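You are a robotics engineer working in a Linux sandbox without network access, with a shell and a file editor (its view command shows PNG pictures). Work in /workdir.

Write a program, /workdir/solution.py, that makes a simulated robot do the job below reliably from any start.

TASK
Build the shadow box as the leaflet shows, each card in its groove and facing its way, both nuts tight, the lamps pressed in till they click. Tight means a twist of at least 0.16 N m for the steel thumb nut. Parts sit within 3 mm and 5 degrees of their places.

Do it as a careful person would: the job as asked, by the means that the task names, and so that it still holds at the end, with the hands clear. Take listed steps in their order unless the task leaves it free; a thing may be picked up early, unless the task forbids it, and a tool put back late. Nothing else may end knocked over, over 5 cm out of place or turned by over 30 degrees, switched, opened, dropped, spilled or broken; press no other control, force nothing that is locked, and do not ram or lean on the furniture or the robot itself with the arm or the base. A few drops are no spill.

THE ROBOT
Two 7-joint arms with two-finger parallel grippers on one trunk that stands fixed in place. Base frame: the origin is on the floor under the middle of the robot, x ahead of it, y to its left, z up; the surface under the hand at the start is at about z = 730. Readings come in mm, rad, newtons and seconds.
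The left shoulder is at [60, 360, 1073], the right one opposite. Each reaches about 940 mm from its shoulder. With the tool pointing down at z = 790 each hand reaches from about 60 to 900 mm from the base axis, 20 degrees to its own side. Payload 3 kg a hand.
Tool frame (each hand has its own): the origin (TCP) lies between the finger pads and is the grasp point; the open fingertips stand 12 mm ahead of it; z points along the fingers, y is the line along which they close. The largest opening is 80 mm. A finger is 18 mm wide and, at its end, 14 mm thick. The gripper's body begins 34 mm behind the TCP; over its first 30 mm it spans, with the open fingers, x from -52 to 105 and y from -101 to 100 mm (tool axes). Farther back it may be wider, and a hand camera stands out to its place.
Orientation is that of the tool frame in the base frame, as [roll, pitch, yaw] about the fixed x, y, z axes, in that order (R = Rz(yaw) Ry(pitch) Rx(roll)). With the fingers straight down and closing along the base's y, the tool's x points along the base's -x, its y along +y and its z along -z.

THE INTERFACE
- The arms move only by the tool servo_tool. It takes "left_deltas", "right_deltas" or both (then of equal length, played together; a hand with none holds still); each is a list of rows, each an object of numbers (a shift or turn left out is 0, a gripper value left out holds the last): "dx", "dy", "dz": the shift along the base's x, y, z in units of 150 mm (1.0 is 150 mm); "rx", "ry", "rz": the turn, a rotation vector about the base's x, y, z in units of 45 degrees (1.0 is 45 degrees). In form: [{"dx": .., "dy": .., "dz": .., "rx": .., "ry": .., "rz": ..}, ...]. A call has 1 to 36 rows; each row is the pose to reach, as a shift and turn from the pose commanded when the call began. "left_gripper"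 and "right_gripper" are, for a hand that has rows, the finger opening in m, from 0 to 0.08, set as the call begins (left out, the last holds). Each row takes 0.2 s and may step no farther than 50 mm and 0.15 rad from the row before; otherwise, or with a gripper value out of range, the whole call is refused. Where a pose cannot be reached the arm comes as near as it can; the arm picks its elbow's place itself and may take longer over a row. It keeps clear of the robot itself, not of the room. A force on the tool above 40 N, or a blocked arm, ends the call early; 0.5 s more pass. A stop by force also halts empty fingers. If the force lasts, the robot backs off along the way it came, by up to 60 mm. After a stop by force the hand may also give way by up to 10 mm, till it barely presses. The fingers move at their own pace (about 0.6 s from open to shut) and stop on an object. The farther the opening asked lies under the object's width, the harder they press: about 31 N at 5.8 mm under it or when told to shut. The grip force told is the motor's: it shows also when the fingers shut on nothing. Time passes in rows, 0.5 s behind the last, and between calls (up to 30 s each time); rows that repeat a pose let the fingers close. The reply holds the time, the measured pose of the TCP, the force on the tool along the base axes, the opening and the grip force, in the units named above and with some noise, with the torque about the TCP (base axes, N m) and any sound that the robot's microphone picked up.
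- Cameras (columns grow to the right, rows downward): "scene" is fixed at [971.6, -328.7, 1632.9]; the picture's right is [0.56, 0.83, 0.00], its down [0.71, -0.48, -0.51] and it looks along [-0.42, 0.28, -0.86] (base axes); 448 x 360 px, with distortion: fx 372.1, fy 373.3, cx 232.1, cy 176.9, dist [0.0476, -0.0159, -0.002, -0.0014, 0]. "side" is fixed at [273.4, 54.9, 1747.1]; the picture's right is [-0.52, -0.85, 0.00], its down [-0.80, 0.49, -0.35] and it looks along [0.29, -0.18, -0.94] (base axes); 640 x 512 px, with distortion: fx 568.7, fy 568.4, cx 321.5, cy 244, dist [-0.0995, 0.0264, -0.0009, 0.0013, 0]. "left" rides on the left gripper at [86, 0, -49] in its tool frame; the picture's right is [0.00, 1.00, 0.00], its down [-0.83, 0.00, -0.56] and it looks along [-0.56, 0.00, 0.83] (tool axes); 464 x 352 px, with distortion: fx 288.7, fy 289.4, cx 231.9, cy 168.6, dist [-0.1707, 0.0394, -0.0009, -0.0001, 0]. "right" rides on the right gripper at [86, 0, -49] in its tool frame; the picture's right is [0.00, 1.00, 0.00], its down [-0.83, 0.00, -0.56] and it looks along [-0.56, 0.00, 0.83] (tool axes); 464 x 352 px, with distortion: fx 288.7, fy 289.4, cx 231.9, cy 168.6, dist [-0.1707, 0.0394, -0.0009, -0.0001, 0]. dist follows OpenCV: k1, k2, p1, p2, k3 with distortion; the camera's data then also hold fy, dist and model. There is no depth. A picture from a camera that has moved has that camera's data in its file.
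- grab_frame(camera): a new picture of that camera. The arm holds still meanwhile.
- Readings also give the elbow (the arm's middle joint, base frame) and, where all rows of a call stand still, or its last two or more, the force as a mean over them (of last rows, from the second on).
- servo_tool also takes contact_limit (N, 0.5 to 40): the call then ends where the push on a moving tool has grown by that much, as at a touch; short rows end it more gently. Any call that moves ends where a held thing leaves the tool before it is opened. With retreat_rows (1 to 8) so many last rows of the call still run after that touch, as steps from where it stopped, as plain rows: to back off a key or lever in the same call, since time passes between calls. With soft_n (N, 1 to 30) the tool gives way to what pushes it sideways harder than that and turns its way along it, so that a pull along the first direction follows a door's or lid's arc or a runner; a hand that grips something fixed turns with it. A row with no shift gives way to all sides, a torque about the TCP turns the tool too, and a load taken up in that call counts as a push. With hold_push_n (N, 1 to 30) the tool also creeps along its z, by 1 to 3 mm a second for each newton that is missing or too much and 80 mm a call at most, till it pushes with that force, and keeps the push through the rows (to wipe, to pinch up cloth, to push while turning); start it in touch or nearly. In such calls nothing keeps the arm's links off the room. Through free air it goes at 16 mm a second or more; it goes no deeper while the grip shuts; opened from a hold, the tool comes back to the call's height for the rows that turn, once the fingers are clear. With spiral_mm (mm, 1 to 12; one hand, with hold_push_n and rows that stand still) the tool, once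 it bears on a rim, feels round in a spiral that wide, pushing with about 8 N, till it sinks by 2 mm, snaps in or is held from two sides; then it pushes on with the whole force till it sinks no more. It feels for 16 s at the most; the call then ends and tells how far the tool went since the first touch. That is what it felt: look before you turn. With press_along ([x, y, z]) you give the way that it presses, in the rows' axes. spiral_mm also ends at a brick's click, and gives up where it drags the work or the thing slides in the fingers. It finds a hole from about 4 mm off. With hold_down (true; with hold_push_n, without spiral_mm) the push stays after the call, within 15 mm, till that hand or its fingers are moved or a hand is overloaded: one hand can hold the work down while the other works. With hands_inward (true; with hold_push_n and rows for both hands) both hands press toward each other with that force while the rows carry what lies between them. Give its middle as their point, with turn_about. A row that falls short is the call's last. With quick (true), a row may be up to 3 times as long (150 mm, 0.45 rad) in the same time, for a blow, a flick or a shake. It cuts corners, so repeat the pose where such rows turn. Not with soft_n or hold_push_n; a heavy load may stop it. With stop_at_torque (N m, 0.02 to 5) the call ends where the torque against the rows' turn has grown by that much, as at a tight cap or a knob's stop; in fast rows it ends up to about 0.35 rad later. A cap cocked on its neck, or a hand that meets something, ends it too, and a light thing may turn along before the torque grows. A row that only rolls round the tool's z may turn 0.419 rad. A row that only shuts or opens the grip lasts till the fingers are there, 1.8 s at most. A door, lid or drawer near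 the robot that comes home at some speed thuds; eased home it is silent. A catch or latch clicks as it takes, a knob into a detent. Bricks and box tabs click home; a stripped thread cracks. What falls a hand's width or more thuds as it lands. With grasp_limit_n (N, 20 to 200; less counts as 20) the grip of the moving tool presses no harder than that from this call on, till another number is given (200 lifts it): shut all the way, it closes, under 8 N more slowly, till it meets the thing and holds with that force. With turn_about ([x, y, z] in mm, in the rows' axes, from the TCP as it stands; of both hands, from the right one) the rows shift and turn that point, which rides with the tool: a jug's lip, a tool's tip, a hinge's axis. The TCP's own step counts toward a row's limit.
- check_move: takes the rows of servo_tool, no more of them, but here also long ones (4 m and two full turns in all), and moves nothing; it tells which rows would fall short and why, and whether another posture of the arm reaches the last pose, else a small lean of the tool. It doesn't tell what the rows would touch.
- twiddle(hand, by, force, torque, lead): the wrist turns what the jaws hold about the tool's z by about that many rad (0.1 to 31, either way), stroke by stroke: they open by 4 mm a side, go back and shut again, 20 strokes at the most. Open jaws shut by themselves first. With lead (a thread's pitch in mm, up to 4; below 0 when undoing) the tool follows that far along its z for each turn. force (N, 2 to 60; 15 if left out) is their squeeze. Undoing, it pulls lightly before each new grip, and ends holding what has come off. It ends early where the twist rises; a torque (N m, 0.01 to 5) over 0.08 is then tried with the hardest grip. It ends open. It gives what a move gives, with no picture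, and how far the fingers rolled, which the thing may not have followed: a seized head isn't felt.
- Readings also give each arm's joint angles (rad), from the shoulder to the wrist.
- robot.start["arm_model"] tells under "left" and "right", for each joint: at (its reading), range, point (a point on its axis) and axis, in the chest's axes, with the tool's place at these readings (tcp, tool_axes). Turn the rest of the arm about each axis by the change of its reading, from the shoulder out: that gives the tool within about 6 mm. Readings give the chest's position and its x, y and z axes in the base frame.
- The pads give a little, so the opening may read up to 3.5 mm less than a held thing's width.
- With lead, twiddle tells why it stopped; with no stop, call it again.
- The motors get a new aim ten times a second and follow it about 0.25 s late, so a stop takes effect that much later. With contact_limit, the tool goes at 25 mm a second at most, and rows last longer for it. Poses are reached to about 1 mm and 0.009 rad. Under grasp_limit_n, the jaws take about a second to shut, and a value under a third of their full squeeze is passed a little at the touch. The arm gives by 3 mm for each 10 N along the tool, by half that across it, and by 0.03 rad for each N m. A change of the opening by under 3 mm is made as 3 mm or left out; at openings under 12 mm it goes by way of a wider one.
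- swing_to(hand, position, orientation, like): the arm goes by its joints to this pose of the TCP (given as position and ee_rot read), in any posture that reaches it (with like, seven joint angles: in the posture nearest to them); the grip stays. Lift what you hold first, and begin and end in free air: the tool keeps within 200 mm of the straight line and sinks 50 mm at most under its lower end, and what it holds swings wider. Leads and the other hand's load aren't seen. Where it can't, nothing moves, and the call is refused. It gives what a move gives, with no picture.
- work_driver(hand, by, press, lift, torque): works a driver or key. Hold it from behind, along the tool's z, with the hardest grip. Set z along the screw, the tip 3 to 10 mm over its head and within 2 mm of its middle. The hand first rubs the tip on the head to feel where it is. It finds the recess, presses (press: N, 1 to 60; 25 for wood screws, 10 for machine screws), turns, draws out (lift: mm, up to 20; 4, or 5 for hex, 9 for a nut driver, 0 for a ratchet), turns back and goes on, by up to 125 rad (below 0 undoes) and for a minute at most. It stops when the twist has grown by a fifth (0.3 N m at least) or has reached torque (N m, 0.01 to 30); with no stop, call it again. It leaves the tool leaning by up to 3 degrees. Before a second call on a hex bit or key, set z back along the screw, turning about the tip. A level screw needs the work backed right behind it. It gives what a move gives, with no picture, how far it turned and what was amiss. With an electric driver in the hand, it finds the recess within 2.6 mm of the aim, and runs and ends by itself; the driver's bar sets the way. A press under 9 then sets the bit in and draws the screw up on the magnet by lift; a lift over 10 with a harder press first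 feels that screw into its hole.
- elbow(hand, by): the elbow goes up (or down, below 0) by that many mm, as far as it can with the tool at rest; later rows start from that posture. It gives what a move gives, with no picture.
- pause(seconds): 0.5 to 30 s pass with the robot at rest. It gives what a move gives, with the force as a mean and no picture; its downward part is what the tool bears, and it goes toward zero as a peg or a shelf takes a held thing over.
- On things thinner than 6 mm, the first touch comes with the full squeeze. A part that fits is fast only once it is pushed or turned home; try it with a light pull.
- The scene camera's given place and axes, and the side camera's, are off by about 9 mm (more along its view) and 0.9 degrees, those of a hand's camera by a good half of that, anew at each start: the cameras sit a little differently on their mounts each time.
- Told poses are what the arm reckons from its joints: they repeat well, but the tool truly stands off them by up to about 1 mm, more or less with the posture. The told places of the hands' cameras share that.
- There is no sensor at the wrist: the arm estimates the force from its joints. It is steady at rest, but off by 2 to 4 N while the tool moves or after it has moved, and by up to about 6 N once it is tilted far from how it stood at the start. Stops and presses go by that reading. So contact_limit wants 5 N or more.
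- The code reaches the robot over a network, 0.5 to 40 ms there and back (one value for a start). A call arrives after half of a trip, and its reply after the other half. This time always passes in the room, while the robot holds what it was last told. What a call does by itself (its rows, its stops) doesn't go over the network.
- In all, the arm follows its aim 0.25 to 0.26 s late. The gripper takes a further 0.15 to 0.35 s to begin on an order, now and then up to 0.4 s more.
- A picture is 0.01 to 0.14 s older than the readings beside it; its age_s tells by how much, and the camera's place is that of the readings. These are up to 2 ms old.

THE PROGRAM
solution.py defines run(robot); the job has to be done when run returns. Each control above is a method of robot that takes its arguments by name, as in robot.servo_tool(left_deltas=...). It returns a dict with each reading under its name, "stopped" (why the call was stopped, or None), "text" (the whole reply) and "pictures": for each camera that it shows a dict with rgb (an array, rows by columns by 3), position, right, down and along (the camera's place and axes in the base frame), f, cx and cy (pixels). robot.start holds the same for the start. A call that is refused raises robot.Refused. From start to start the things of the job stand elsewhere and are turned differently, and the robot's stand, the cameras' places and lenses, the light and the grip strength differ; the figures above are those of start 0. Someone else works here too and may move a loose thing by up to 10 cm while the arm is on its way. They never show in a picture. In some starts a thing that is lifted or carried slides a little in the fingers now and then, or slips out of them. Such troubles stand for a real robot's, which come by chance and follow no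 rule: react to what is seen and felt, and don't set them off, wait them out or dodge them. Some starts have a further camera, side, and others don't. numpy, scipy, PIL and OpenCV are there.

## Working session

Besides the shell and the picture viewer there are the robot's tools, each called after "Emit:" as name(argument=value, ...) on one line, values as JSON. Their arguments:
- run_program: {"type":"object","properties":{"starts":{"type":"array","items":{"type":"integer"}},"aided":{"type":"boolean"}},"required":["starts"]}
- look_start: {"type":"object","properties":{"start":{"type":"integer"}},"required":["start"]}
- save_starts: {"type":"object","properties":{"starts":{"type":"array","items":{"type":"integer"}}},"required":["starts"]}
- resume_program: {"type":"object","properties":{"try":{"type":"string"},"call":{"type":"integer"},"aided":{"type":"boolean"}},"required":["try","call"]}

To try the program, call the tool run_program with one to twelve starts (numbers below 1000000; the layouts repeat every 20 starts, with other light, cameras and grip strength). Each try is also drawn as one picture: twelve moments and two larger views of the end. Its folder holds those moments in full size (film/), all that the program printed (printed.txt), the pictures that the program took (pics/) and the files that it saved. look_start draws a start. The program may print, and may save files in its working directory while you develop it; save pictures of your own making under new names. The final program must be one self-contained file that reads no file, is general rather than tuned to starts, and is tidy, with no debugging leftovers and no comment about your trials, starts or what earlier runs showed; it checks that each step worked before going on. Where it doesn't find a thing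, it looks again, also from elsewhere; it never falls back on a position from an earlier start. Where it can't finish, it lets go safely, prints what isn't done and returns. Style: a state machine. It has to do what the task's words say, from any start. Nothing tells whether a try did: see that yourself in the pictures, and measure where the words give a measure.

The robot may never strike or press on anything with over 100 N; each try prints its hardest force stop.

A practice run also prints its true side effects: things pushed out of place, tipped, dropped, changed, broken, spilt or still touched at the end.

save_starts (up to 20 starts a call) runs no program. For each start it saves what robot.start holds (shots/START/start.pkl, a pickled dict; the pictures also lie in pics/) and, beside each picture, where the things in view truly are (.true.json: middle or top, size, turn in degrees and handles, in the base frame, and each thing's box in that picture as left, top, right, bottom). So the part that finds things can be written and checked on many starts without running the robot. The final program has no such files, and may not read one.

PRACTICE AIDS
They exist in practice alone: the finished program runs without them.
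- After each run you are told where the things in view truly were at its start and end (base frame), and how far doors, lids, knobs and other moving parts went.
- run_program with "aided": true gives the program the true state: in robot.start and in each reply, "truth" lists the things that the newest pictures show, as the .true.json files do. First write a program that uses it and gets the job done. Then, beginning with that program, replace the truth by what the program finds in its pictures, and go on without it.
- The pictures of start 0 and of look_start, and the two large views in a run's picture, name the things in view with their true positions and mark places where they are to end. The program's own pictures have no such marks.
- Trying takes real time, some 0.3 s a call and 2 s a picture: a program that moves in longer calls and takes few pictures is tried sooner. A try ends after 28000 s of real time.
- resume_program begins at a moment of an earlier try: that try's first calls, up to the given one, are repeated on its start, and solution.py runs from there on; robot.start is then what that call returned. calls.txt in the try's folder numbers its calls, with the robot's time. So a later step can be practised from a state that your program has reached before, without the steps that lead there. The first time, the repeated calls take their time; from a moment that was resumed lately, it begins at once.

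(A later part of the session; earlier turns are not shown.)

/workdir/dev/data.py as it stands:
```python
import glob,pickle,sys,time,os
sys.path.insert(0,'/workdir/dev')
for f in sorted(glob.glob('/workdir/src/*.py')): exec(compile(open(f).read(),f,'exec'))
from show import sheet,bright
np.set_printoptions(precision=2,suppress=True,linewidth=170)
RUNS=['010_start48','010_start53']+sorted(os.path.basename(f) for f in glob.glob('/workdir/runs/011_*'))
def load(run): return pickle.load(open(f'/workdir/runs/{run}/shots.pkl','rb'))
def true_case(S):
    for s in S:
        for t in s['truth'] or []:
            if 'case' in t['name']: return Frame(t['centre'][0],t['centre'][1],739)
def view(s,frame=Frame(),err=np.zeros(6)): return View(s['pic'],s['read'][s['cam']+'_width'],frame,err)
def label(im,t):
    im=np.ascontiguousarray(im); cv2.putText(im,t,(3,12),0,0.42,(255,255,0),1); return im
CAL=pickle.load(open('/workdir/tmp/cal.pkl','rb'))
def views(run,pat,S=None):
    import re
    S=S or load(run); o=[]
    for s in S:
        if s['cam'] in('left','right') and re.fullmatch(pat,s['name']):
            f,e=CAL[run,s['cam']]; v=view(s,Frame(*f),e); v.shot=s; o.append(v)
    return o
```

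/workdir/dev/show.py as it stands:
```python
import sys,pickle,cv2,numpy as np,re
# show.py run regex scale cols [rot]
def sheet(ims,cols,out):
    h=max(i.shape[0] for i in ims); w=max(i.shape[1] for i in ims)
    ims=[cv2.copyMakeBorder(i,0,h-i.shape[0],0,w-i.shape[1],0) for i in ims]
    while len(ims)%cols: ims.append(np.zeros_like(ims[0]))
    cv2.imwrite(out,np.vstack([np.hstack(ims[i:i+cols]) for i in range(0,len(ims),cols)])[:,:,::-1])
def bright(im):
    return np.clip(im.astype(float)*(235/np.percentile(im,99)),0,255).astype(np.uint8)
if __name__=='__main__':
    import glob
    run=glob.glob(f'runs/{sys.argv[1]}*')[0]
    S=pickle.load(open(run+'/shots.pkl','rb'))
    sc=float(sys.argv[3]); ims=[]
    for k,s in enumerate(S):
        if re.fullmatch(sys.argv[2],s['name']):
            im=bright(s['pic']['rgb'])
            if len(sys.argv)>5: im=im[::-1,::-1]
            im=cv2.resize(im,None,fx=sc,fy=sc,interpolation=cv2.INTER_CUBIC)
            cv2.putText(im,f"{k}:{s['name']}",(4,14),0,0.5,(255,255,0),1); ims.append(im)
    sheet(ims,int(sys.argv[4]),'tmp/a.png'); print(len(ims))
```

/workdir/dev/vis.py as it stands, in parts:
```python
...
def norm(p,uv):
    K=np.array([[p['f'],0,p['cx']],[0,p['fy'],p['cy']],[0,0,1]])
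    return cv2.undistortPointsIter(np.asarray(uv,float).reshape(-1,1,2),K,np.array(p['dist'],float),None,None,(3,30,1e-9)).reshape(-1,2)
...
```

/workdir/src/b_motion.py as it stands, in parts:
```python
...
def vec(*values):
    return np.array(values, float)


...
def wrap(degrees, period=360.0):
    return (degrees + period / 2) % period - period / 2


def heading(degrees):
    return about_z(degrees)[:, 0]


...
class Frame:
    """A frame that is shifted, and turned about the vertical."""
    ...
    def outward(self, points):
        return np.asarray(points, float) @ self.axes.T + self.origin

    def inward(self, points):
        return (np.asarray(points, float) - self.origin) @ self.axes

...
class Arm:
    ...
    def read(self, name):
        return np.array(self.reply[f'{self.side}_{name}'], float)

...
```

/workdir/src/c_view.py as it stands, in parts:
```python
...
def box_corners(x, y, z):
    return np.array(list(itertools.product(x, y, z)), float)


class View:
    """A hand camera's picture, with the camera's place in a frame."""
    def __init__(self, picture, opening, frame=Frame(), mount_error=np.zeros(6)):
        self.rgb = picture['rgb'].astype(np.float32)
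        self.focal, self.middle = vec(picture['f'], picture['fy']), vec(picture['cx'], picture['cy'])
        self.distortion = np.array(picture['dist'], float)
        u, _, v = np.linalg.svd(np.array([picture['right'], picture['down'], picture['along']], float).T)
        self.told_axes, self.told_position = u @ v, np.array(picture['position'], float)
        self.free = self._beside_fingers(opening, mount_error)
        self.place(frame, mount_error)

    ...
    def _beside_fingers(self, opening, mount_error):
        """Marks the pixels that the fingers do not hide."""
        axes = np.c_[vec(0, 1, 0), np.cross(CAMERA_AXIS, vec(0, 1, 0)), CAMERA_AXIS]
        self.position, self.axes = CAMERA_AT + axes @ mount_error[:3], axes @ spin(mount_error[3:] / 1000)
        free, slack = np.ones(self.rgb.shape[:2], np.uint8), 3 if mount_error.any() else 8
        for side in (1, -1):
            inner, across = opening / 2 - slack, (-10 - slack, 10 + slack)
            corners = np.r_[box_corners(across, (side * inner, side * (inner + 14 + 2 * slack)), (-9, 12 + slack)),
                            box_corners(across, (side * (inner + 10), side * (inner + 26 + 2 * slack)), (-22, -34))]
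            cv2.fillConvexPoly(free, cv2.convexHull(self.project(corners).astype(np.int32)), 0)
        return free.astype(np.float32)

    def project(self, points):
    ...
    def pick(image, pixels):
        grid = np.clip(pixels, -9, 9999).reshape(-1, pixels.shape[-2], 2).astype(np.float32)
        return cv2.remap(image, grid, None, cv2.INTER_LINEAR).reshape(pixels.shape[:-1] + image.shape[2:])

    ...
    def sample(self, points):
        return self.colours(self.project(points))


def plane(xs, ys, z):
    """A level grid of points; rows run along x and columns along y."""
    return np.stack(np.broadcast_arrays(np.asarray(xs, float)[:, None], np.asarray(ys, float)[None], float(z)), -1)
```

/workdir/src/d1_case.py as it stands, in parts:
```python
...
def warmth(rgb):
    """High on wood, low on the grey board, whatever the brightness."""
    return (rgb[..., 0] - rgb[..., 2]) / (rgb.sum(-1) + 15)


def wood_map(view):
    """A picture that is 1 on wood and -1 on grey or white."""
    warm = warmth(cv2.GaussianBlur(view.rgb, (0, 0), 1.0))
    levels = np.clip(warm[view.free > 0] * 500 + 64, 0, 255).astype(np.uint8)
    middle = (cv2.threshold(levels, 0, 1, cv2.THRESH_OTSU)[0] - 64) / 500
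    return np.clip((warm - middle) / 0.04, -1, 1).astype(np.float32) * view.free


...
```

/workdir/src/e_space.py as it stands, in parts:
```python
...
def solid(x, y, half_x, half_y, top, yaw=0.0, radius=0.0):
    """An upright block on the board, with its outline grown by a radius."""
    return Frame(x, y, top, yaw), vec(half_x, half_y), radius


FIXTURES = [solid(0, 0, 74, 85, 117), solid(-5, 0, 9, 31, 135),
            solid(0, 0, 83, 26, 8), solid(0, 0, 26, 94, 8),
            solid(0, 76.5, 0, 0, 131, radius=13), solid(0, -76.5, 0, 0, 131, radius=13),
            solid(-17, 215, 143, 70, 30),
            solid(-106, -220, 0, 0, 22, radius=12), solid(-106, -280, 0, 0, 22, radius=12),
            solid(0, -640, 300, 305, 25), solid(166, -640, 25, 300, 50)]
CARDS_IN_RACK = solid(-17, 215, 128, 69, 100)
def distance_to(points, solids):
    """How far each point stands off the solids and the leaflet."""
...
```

View /workdir/tmp/a.png

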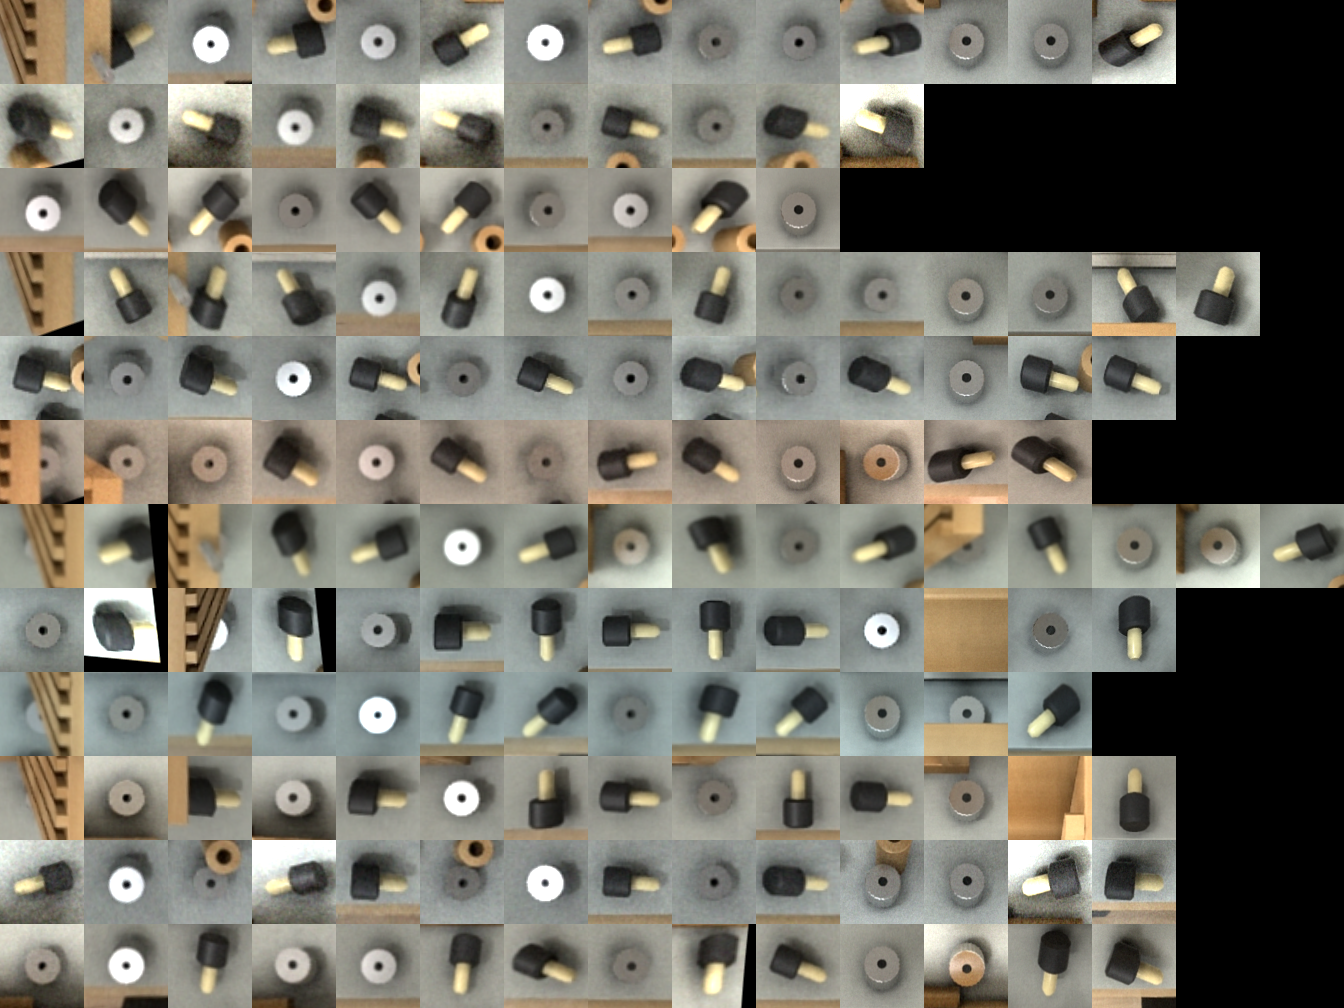

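```bash
cd /workdir; python3 - <<'E'
p='src/c_view.py'; s=open(p).read()
s=s.replace('''        self.focal, self.middle''','''        self.light = np.log(self.rgb.mean(-1) + 8)
        self.focal, self.middle''',1)
s=s.replace('''            cv2.fillConvexPoly(free, cv2.convexHull(self.project(corners).astype(np.int32)), 0)
        return free.astype(np.float32)
''','''            self._blank(free, corners)
        return free.astype(np.float32)

    def _blank(self, mask, points):
        seen = (points - self.position) @ self.axes
        points = points[np.linalg.norm(seen[:, :2], axis=1) < 2.5 * seen[:, 2]]
        if len(points):
            cv2.fillConvexPoly(mask, cv2.convexHull(np.round(self.project(points)).astype(np.int32)), 0)

    def beside(self, solids):
        """Marks the pixels that neither the fingers nor these solids hide."""
        free = self.free.astype(np.uint8)
        for frame, half, radius in solids:
            x, y = half + radius
            cuts = np.linspace(-x, x, int(x / 30) + 2), np.linspace(-y, y, int(y / 30) + 2)
            for xs, ys in itertools.product(*(zip(cut, cut[1:]) for cut in cuts)):
                self._blank(free, frame.outward(box_corners(xs, ys, (-frame.origin[2], 0))))
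        return free.astype(np.float32)
''')
open(p,'w').write(s)
p='src/e_space.py'; s=open(p).read()
s=s.replace("            solid(-17, 215, 143, 70, 30),\n","            solid(-17, 152.5, 147, 8, 30), solid(-17, 277.5, 147, 8, 30),\n")
open(p,'w').write(s)
E
cat > src/d2_parts.py <<'E'


# ---------------------------------------------------------------- finding the loose parts

class Part:
    """A nut, or a lamp on its side: 'at' is the middle of the nut or of the lamp's head, 'yaw' the stem's way."""

    def __init__(self, kind, at, yaw=0.0, score=0.0):
        self.kind, self.at, self.yaw, self.score = kind, vec(*at[:2], 0), yaw, score

    def solids(self):
        if self.kind == 'nut':
            return [solid(*self.at[:2], 0, 0, 13, radius=12.5)]
        stem = self.at + 17.5 * heading(self.yaw)
        return [solid(*self.at[:2], 10, 11, 22, self.yaw), solid(*stem[:2], 7.5, 0, 16, self.yaw, 5)]


def circle(count):
    angles = np.linspace(0, 2 * np.pi, count, endpoint=False)
    return np.c_[np.cos(angles), np.sin(angles), 0 * angles]


def shifts(reach, step):
    ticks = np.arange(-reach, reach + step / 2, step)
    return plane(ticks, ticks, 0).reshape(-1, 3)


def contrast(view, image, points, normals, moves, width, cap):
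    """For each move of an outline, by how much the image is higher outside it than inside."""
    outside, inside = (view.project(points + side * width * normals + moves[:, None]) for side in (1, -1))
    free = View.pick(view.free, outside) * View.pick(view.free, inside)
    return (np.tanh((View.pick(image, outside) - View.pick(image, inside)) / cap) * free).mean(1)


def fit_hole(view, middle, radius, reach):
    """The middle of a dark, level hole near a point, and how clear it is (up to 1)."""
    ring = circle(24)
    for span, step, width in ((reach, 0.75, 1.8), (0.8, 0.1, 1.2)):
        moves = shifts(span, step)
        score = contrast(view, view.light, middle + radius * ring, ring, moves, width, 0.8)
        middle = middle + moves[score.argmax()]
    return middle, score.max()


def lamp_outlines(view, at, yaw):
    """Points and outward normals on the outlines of a lamp's head and stem, at the height of its axis."""
    ring, hulls, outlines = circle(20)[:, [2, 0, 1]], [], []
    for sections in (((-10, 10), (-8.5, 11), (10, 11)), ((10, 4.75), (25.5, 4.75), (28.7, 3.3), (30, 0))):
        body = Frame(*at[:2], 11, yaw).outward(np.vstack([radius * ring + vec(x, 0, 0) for x, radius in sections]))
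        rays = body - view.position
        flat = view.position + rays * (11 - view.position[2]) / rays[:, 2:]
        hulls.append(cv2.convexHull(flat[:, :2].astype(np.float32))[:, 0])
    for hull, other in zip(hulls, hulls[::-1]):
        loop = np.r_[hull, hull[:1]].astype(float)
        run = np.r_[0, np.linalg.norm(np.diff(loop, axis=0), axis=1).cumsum()]
        points = np.stack([np.interp(np.linspace(0, run[-1], 32, endpoint=False), run, c) for c in loop.T], 1)
        tangents = np.roll(points, -1, 0) - np.roll(points, 1, 0)
        normals = np.c_[tangents[:, 1], -tangents[:, 0], np.zeros(32)] / np.linalg.norm(tangents, axis=1)[:, None]
        own = np.array([cv2.pointPolygonTest(other, tuple(p), True) < -1 for p in points])
        own |= ~own.any()
        outlines.append((np.c_[points, np.full(32, 11.0)][own], normals[own]))
    return outlines


def fit_lamp(view, at):
    """The lamp whose dark head lies near a point."""
    cream = -(view.light + 4 * warmth(view.rgb))
    best = Part('lamp', at, 0.0, -1.0)
    for turn, turn_step, reach, step, width in ((180, 10, 6, 2, 3.0), (10, 2.5, 2, 0.5, 1.5), (2, 1, 0.5, 0.25, 1.2)):
        moves, rough, best = shifts(reach, step), best, Part('lamp', at, 0.0, -1.0)
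        for yaw in rough.yaw + np.arange(-turn, turn + 0.1, turn_step):
            head, stem = lamp_outlines(view, rough.at, yaw)
            score = (contrast(view, view.light, *head, moves, width, 0.5)
                     + contrast(view, cream, *stem, moves, width, 0.7)) / 2
            if score.max() > best.score:
                best = Part('lamp', rough.at + moves[score.argmax()], wrap(yaw), score.max())
    return best


def around(image, radius, count):
    return [np.roll(image, tuple(np.round(radius * way[:2]).astype(int)), (0, 1)) for way in circle(count)]


def disc(radius):
    return cv2.getStructuringElement(cv2.MORPH_ELLIPSE, (2 * radius + 1, 2 * radius + 1))


def find_parts(views, solids):
    """The nuts and lamps that lie on the board in these views, the clearest first."""
    grid = plane(np.arange(-186, 168), np.arange(-316, 317), 12)
    wide = plane(np.arange(-206, 188), np.arange(-336, 337), 12)
    holes, heads, weights = [], [], []
    for view in views:
        pixels = view.project(wide)
        light = cv2.GaussianBlur(View.pick(view.light, pixels), (0, 0), 1.1)
        free = (View.pick(view.beside(solids), pixels) > 0.999).astype(np.uint8)
        distance = np.linalg.norm(wide - view.position, axis=-1)
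        steep = (view.position[2] - 12) / distance
        ring = np.sort(around(np.where(free, light, 9), 19, 12), 0)[2]
        for found, image in ((holes, np.min(around(light, 7.5, 8), 0) - light),
                             (heads, np.minimum(ring - cv2.dilate(light, disc(5)), 1.5)),
                             (weights, cv2.erode(free, disc(8)) * (steep > 0.55) * (200 * steep / distance) ** 4)):
            found.append(image[20:-20, 20:-20])
    weights, parts = np.array(weights), []
    for kind, images, least in (('lamp', heads, 0.25), ('nut', holes, 0.09)):
        answer = ((weights * images).sum(0) / np.maximum(weights.sum(0), 0.02)).astype(np.float32)
        for _ in range(6):
            i, j = np.unravel_index(answer.argmax(), answer.shape)
            if answer[i, j] < least:
                break
            cv2.circle(answer, (int(j), int(i)), 18, 0, -1)
            view = views[weights[:, i, j].argmax()]
            if kind == 'lamp':
                part = fit_lamp(view, grid[i, j])
            else:
                middle, score = fit_hole(view, grid[i, j] + vec(0, 0, 1), 3.25, 2.25)
                part = Part('nut', middle, 0.0, score)
            taken = [block for other in parts for block in other.solids()]
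            if part.score > (0.33 if kind == 'lamp' else 0.1) and distance_to(part.at, taken) > 7:
                parts.append(part)
    return sorted(parts, key=lambda part: -part.score)


LID_HOLES = np.array([(55.5, 35, 5), (55.5, -35, 5), (0, 76.5, 3.7), (0, -76.5, 3.7)])


def lid_solids(lid):
    return [solid(*lid.origin[:2], 74, 85, 6, lid.yaw), solid(*lid.outward([-5, 0, 0])[:2], 9, 31, 24, lid.yaw)]


def fit_lid(view, lid, reach, holes=LID_HOLES):
    """Moves a lid's frame (on its top face) onto its holes; returns it with the number of holes that agree."""
    found = [fit_hole(view, lid.outward([x, y, 0]), radius, reach) for x, y, radius in holes]
    clear = np.array([score > 0.2 for _, score in found])
    if clear.sum() < 2:
        return lid, 0
    model, seen = holes[clear, :2] @ [1, 1j], np.array([at for at, _ in found])[clear, :2] @ [1, 1j]
    turn = np.exp(1j * np.angle(((seen - seen.mean()) * np.conj(model - model.mean())).sum()))
    middle = seen.mean() - turn * model.mean()
    agreeing = (np.abs(middle + turn * model - seen) < 1.5).sum()
    return Frame(middle.real, middle.imag, lid.origin[2], np.degrees(np.angle(turn))), agreeing


def find_lid(views, solids):
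    """The frame of the lid where it lies on the board, or None."""
    xs, ys, reach = np.arange(-260, 260, 3.0), np.arange(-420, 200, 3.0), np.arange(-135, 136, 3.0)
    pixels = [view.project(plane(xs, ys, 6)) for view in views]
    free = [View.pick(view.beside(solids), p) for view, p in zip(views, pixels)]
    wood = sum(View.pick(wood_map(view), p) * f for view, p, f in zip(views, pixels, free)) / np.maximum(sum(free), 1)
    guesses = []
    for yaw in range(0, 180, 3):
        edge = (np.abs(Frame(yaw=yaw).inward(plane(reach, reach, 0))[..., :2]) - vec(73, 84)).max(-1)
        inside, rim = edge < 0, (edge > 0) & (edge < 12)
        score = cv2.filter2D(wood, -1, inside / inside.sum() - 0.5 * rim / rim.sum(), borderType=cv2.BORDER_CONSTANT)
        score[(np.abs(xs) > 130)[:, None] | (ys < -290)] = 0
        i, j = np.unravel_index(score.argmax(), score.shape)
        guesses.append((score[i, j], xs[i], ys[j], yaw))
    _, x, y, yaw = max(guesses)
    views = sorted(views, key=lambda view: np.linalg.norm(view.position - vec(x, y, 0)))
    for view, turn in itertools.product(views, (0, 180, 90, 270)):
        lid, agreeing = fit_lid(view, Frame(x, y, 6, yaw + turn), 9)
        if agreeing >= 3:
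            return lid
    return None
E
cat > tmp/t4.py <<'E'
exec(open('/workdir/dev/data.py').read())
for r in RUNS:
    S=load(r); F=true_case(S); vs=views(r,'survey.*',S)
    T={}
    for s in S[:20]:
        for t in s['truth']:
            if s['name'][0]!='n' and any(k in t['name'] for k in('nut','lamp','lid')): T[t['name'].split()[-1],tuple(np.round(F.inward(t['centre'])[:2]/8))]=t
    solids=FIXTURES+[CARDS_IN_RACK]
    t0=time.time(); lid=find_lid(vs,solids); t1=time.time()
    tl=[t for k,t in T.items() if k[0]=='lid'][0]
    print(r,'lid',None if lid is None else (lid.origin[:2]-F.inward(tl['centre'])[:2],round(wrap(lid.yaw-tl['yaw']-90),2)),end=' ')
    solids=solids+lid_solids(lid)
    for v in views(r,'near_lid',S):
        l,n=fit_lid(v,lid,3); print('near',l.origin-lid.origin,round(l.yaw-lid.yaw,2),n,end=' ')
    P=find_parts(vs,solids); print(f'{t1-t0:.1f} {time.time()-t1:.1f}s')
    near=[(v,find_parts([v],solids)) for v in views(r,'near_(nut|lamp)',S)]
    for p in P:
        c=p.at+(10*heading(p.yaw) if p.kind=='lamp' else 0)
        e=min((c[:2]-F.inward(t['centre'])[:2] for k,t in T.items() if k[0]==p.kind),key=np.linalg.norm)
        o=[f"{(q.at-p.at)[:2]} {wrap(q.yaw-p.yaw):.0f} s{q.score:.2f}" for v,Q in near for q in Q if q.kind==p.kind and np.linalg.norm(q.at-p.at)<8 and np.linalg.norm(F.inward(v.shot['read']['right_position'])[:2]-c[:2])<6]
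        print('    ',p.kind,np.round(p.at[:2]),f'{p.yaw:.0f} s{p.score:.2f} err',e,o)
    for v,Q in near:
        for q in Q:
            if all(np.linalg.norm(q.at-p.at)>8 for p in P): print('    EXTRA',q.kind,q.at,round(q.score,2))
E
python3 tmp/t4.py
```

```text
010_start48 lid (array([ 0.03, -0.09]), np.float64(0.08)) near [-0.15  0.24  0.  ] -0.29 4 0.2 0.4s
     nut [-158.    4.] 0 s0.96 err [ 0.   -0.45] ['[0.45 0.4 ] 0 s0.93']
     nut [-107. -104.] 0 s0.90 err [ 0.4 -0.2] ['[-0.15  0.15] 0 s0.93']
     lamp [-136. -272.] 102 s0.75 err [ 0.09 -0.74] []
     lamp [ -48. -124.] -60 s0.71 err [ 1.   -0.16] ['[ 0.5  -0.25] -1 s0.83']
     nut [141. 143.] 0 s0.33 err [298.75 138.85] []
    EXTRA nut [-155.7   -16.15    0.  ] 0.34
    EXTRA nut [-121.05  -84.15    0.  ] 0.24
    EXTRA lamp [-101. -123.    0.] 0.35
010_start53 lid (array([-0.27, -0.66]), np.float64(-0.01)) near [-0.94  0.64  0.  ] 0.04 4 0.2 0.5s
     nut [-166. -203.] 0 s0.82 err [-0.2 -0.2] []
     nut [133.  95.] 0 s0.80 err [ 0.4 -0.2] []
     lamp [ -72. -216.] -105 s0.73 err [ 0.41 -0.16] []
     nut [141. 143.] 0 s0.32 err [ 8.35 48.35] []
     nut [ 98. -58.] 0 s0.31 err [ -35.45 -153.2 ] []
    EXTRA nut [ 78.8 115.3   0. ] 0.86
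    EXTRA lamp [106.75 -67.5    0.  ] 0.55
    EXTRA lamp [ 88.   -39.75   0.  ] 0.37
011_start42 lid (array([-1.2 , -0.46]), np.float64(-0.02)) near [-0.09  0.28  0.  ] 0.17 4 0.2 0.3s
     nut [-164. -206.] 0 s0.92 err [ 0.  -0.7] []
     nut [-170.   68.] 0 s0.91 err [ 0.1  -0.25] ['[-0.35  0.3 ] 0 s0.93']
     lamp [ -76. -268.] 138 s0.75 err [ 0.13 -0.74] []
     lamp [-148. -279.] -135 s0.70 err [-0.57 -0.82] []
011_start45 lid (array([-1.44, -0.81]), np.float64(-0.05)) near [-0.17 -0.13  0.  ] -0.07 4 0.2 0.5s
     nut [-170. -205.] 0 s0.81 err [ 0.  -1.2] ['[-0.65  1.5 ] 0 s0.87']
     lamp [137. -49.] 29 s0.75 err [ 0.75 -0.4 ] []
     lamp [ -77. -138.] -18 s0.73 err [ 0.23 -1.17] ['[-0.25  1.  ] -1 s0.75']
     nut [-131. -101.] 0 s0.69 err [-0.2  0.1] ['[-1.5   0.45] 0 s0.90']
     lamp [116. 178.] -92 s0.34 err [-29.44 211.51] []
    EXTRA nut [ -96.85 -132.55    0.  ] 0.36
    EXTRA nut [-182.25 -184.35    0.  ] 0.21
    EXTRA nut [-137.95 -119.6     0.  ] 0.21
    EXTRA lamp [-126.5 -122.5    0. ] 0.37
011_start47 lid (array([-0.26, -0.4 ]), np.float64(-0.06)) near [-0.35  0.4   0.  ] 0.06 4 0.2 0.5s
     nut [-118.   30.] 0 s0.98 err [-0.2 -0.3] ['[0.05 0.85] 0 s0.92']
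     nut [-151. -252.] 0 s0.89 err [ 0.  -0.3] []
     lamp [-110. -179.] -105 s0.80 err [ 0.16 -0.66] ['[0.25 0.75] 0 s0.85']
     lamp [-151. -193.] -112 s0.79 err [-0.83 -0.24] ['[0.5 0.5] 0 s0.83']
     lamp [116. 172.] -94 s0.40 err [228.89 349.52] []
     nut [146. 161.] 0 s0.14 err [263.8  130.95] []
    EXTRA nut [-123.3    7.3    0. ] 0.26
011_start49 lid (array([-1.22, -0.05]), np.float64(0.38)) near [ 1.33 -0.32  0.  ] 0.11 4 0.2 0.5s
     nut [-113. -119.] 0 s0.86 err [-0.1  1.2] ['[-1.35 -1.15] 0 s0.93']
     nut [  62. -120.] 0 s0.72 err [-1.15  0.6 ] ['[ 1.2  -0.45] 0 s0.85']
     lamp [-170.  105.] -81 s0.69 err [0.31 0.87] ['[ 0.   -0.25] 0 s0.81']
     lamp [-153. -130.] -124 s0.67 err [-0.84  1.21] ['[ 0.5  -0.25] 0 s0.78']
    EXTRA nut [-108.95 -138.55    0.  ] 0.35
011_start50 lid (array([ 0.63, -0.88]), np.float64(-0.44)) near [0.27 0.8  0.  ] 0.03 4 0.2 0.4s
     lamp [-126.   25.] -156 s0.68 err [ 0.11 -0.32] ['[ 0.  -0.5] 1 s0.82']
     lamp [ -70. -196.] 111 s0.67 err [-1.08 -0.16] ['[1.  0.5] 0 s0.67']
     nut [-110.  -84.] 0 s0.62 err [-0.1  0. ] ['[0.35 0.  ] 0 s0.81']
     nut [ -55. -115.] 0 s0.54 err [-0.35 -0.35] ['[0.8  0.35] 0 s0.69']
    EXTRA nut [ -69.7  -100.35    0.  ] 0.24
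    EXTRA nut [-100.7 -104.     0. ] 0.32
    EXTRA nut [-120.55  -62.6     0.  ] 0.25
011_start51 lid (array([-1.07, -0.18]), np.float64(-0.06)) near [0.39 0.26 0.  ] 0.14 4 0.2 0.5s
     nut [-117.   83.] 0 s0.99 err [-0.3  0. ] ['[ 0.35 -0.2 ] 0 s0.79']
     nut [131. -53.] 0 s0.91 err [0.  0.2] []
     lamp [-162. -185.] -89 s0.81 err [-0.58 -0.25] []
     lamp [ -54. -188.] -178 s0.81 err [-0.24 -0.44] ['[ 0.25 -0.25] -2 s0.87']
     lamp [116. 171.] -94 s0.44 err [179.64 348.77] []
011_start57 lid (array([-0.22,  0.46]), np.float64(-0.11)) near [-0.19  0.32  0.  ] -0.05 4 0.2 0.5s
     nut [140. -42.] 0 s0.81 err [0.1 0.2] []
     lamp [-165.  -73.] 132 s0.70 err [-0.01 -0.38] ['[-0.75  0.  ] -2 s0.80']
     lamp [-158. -221.] 161 s0.68 err [-0.96  0.26] []
     nut [-117.  -81.] 0 s0.68 err [ 0.3 -0.1] ['[-0.25  0.45] 0 s0.87']
011_start58 lid (array([-0.36,  0.21]), np.float64(-0.05)) near [-0.05 -0.1   0.  ] 0.15 4 0.2 0.5s
     lamp [-176.  -16.] 1 s0.78 err [-0.    0.17] ['[ 0.   -0.25] -1 s0.78']
     nut [-98. -82.] 0 s0.78 err [0.2 0.3] ['[-0.1  -0.35] 0 s0.82']
     lamp [-139. -128.] -95 s0.74 err [ 0.38 -0.46] []
     lamp [ 84. -65.] -2 s0.38 err [234.5   71.74] []
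     lamp [116. 172.] -92 s0.37 err [281.56 177.51] []
011_start60 lid (array([-0.15, -0.79]), np.float64(0.23)) near [-0.24  0.34  0.  ] 0.13 4 0.2 0.5s
     nut [-139.  -10.] 0 s0.92 err [0.1  0.25] ['[ 0.2  -0.55] 0 s0.94']
     nut [-131. -273.] 0 s0.80 err [-0.55 -0.1 ] []
     lamp [-166. -205.] -94 s0.77 err [-0.45 -0.23] ['[ 0.25 -0.25] 1 s0.65']
     lamp [112. -70.] 105 s0.70 err [0.16 0.16] ['[1.5  0.75] 6 s0.64']
     lamp [116. 176.] -94 s0.40 err [  6.8  225.77] []
    EXTRA nut [-147.2 -274.2    0. ] 0.19
    EXTRA lamp [ 93.5  -35.25   0.  ] 0.42
011_start75 lid (array([0.21, 0.19]), np.float64(-0.0)) near [-0.97 -0.21  0.  ] 0.13 4 0.2 0.5s
     nut [-165. -128.] 0 s0.87 err [ 0.2  -0.35] ['[0.95 0.65] 0 s0.93']
     lamp [-162.   12.] -114 s0.73 err [-0.74 -0.92] ['[-1.25  0.25] 2 s0.62']
     lamp [ -34. -269.] 172 s0.72 err [ 1.11 -0.77] ['[ 0.5  -0.75] -1 s0.72']
     lamp [ 86. -36.] -6 s0.35 err [260.7 -40.8] []
    EXTRA nut [-161.95   -5.55    0.  ] 0.41
    EXTRA nut [106.35 -31.1    0.  ] 0.86
    EXTRA nut [125.5  -36.95   0.  ] 0.36
    EXTRA nut [-155.35 -105.6     0.  ] 0.25
```

```bash
cd /workdir; python3 - <<'E'
exec(open('/workdir/dev/data.py').read())
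ims=[]
for r in ('011_start58','011_start75','010_start53'):
    for v in views(r,'survey_(gap|back)'):
        m=v.beside(FIXTURES+[CARDS_IN_RACK])
        im=(bright(v.rgb)*(0.7+0.3*m[...,None])).astype(np.uint8)
        ims.append(label(im[::-1,::-1],r[-2:]+v.shot['name']+str(np.round(v.position))))
sheet([ims[i] for i in(0,2,4,1,3,5)],3,'/workdir/tmp/a.png')
E
```

```text
(no output)
```

View /workdir/tmp/a.png

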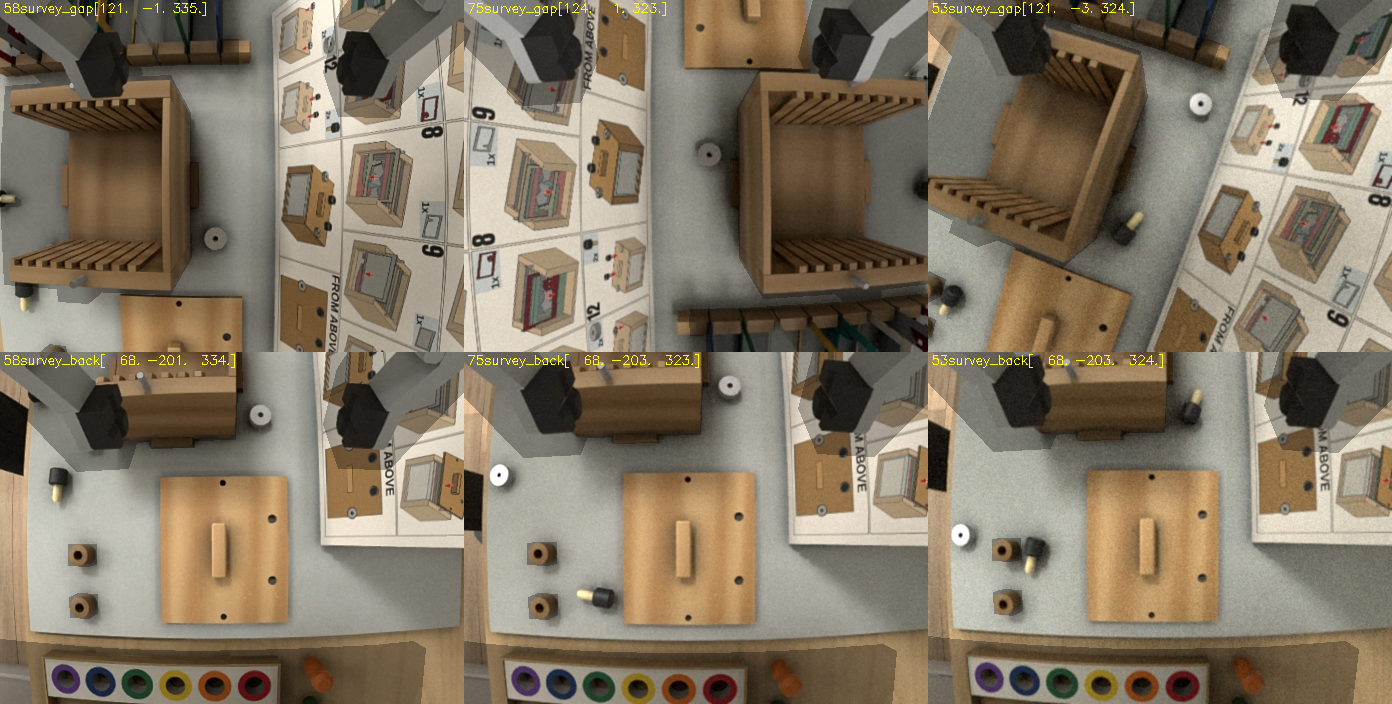

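```bash
cd /workdir; python3 - <<'E'
p='src/d2_parts.py'; s=open(p).read()
a=s.index("    weights, parts = np.array(weights), []"); b=s.index("LID_HOLES =")
s=s[:a]+'''    weights, guesses, parts = np.array(weights), [], []
    for fit, images, least in ((fit_lamp, heads, 0.15), (fit_nut, holes, 0.08)):
        answer = ((weights * images).sum(0) / np.maximum(weights.sum(0), 0.02)).astype(np.float32)
        for _ in range(8):
            i, j = np.unravel_index(answer.argmax(), answer.shape)
            if answer[i, j] < least:
                break
            cv2.circle(answer, (int(j), int(i)), 15, 0, -1)
            guesses.append(fit(views[weights[:, i, j].argmax()], grid[i, j]))
    for part in sorted(guesses, key=lambda guess: -guess.score):
        if part.score > 0.4 and distance_to(part.at, solids + part_solids(parts)) > 9:
            parts.append(part)
    return parts


'''+s[b:]
s=s.replace('''def circle(count):''','''def part_solids(parts):
    return [block for part in parts for block in part.solids()]


def circle(count):''')
s=s.replace('''def lamp_outlines(''','''def fit_nut(view, at):
    middle, score = fit_hole(view, vec(*at[:2], 13), 3.25, 2.25)
    return Part('nut', middle, 0.0, score)


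def lamp_outlines(''')
open(p,'w').write(s)
p='src/c_view.py'; s=open(p).read()
s=s.replace("np.log(self.rgb.mean(-1) + 8)","np.log(self.rgb.mean(-1) + 4)")
open(p,'w').write(s)
p='src/e_space.py'; s=open(p).read()
s=s.replace("147, 8, 30","159, 8, 30")
open(p,'w').write(s)
E
python3 tmp/t4.py > tmp/o.txt; grep -c . tmp/o.txt; awk '/^0/{printf "\n%s:",$1;next} {match($0,/s0\.[0-9]+/); if($1=="EXTRA") printf " X%s(%s)",$2,$NF; else printf " %s %s",$1,substr($0,RSTART+1,4)}' tmp/o.txt
```

```text
67

010_start48: nut 0.98 nut 0.92 lamp 0.78 lamp 0.75 Xnut(0.53)
010_start53: nut 0.85 nut 0.82 lamp 0.75 Xnut(0.88) Xlamp(0.58)
011_start42: nut 0.95 nut 0.93 lamp 0.78 lamp 0.72
011_start45: nut 0.84 lamp 0.78 lamp 0.76 nut 0.72 Xnut(0.52)
011_start47: nut 0.99 nut 0.91 lamp 0.82 lamp 0.81
011_start49: nut 0.88 nut 0.76 lamp 0.72 lamp 0.69 Xlamp(0.41)
011_start50: lamp 0.71 lamp 0.70 nut 0.66 nut 0.59
011_start51: nut 0.99 nut 0.95 lamp 0.83 lamp 0.83
011_start57: nut 0.86 lamp 0.73 nut 0.72 lamp 0.70 Xnut(0.68)
011_start58: nut 0.91 nut 0.82 lamp 0.80 lamp 0.76
011_start60: nut 0.94 nut 0.84 lamp 0.79 lamp 0.73 Xlamp(0.43)
011_start75: nut 0.89 nut 0.86 lamp 0.75 lamp 0.74 Xnut(0.43)
```

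```bash
cd /workdir; grep -B0 EXTRA tmp/o.txt; python3 - <<'E'
exec(open('/workdir/dev/data.py').read())
vs=views('010_start53','survey_(gap|back)')
ims=[]
for v in vs:
    p=fit_lamp(v,vec(107,-67,0)); print(p.at,p.yaw,p.score)
    g=np.arange(-40,40,.25); rgb,_=v.sample(plane(107-g,-62-g,12)); ims.append(bright(rgb))
    l=cv2.GaussianBlur(View.pick(v.light,v.project(plane(np.arange(67,147),np.arange(-107,-27),12))),(0,0),1.1)
    print(l[40,10:70:3]); print(l[10:70:3,40])
solids=FIXTURES+[CARDS_IN_RACK]
for r in('011_start57','010_start48','011_start45'):
    vs=views(r,'survey.*'); so=solids+lid_solids(find_lid(vs,solids)); P=find_parts(vs,so)
    for v in views(r,'near_(nut|lamp)'):
        for q in find_parts([v],so):
            if all(np.linalg.norm(q.at-p.at)>8 for p in P):
                rgb,_=v.sample(plane(q.at[0]-g,q.at[1]-g,12)); ims.append(bright(rgb)); print(r,q.at,v.position)
sheet(ims,5,'tmp/a.png')
E
```

```text
    EXTRA nut [ -91.7  -121.25    0.  ] 0.53
--
    EXTRA nut [ 78.8 115.4   0. ] 0.88
    EXTRA lamp [106.75 -67.25   0.  ] 0.58
--
    EXTRA nut [-121.7  -120.25    0.  ] 0.52
--
    EXTRA lamp [-157.5 -163.     0. ] 0.41
--
    EXTRA nut [-168.75 -207.7     0.  ] 0.68
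--
    EXTRA lamp [ 93.5  -35.25   0.  ] 0.43
--
    EXTRA nut [-161.95   -5.25    0.  ] 0.43
[102.25 -67.25   0.  ] 69.0 0.657853
[4.14 4.15 4.11 4.04 3.91 3.75 3.28 2.95 2.94 2.95 3.03 3.07 3.22 3.98 4.26 4.37 4.39 4.29 4.18 4.06]
[3.09 3.1  3.12 3.05 2.94 2.7  2.83 3.13 3.14 2.98 3.03 2.94 3.21 3.83 4.06 4.17 4.22 4.25 4.28 4.29]
[102.25 -66.75   0.  ] 69.0 0.61407405
[4.34 4.26 4.15 3.94 3.82 3.61 3.07 3.06 3.05 3.23 3.25 3.28 3.32 3.46 3.95 4.47 4.52 4.47 4.39 4.29]
[3.34 3.26 3.25 3.19 3.06 2.94 3.13 3.53 3.55 3.29 3.25 3.16 3.58 4.24 4.37 4.44 4.49 4.5  4.51 4.54]
011_start57 [-168.75 -207.7     0.  ] [-257.45  -64.44  176.12]
010_start48 [ -91.7  -121.25    0.  ] [ -43.37 -221.7   140.83]
011_start45 [-121.7  -120.25    0.  ] [-110.79 -215.26  134.67]
```

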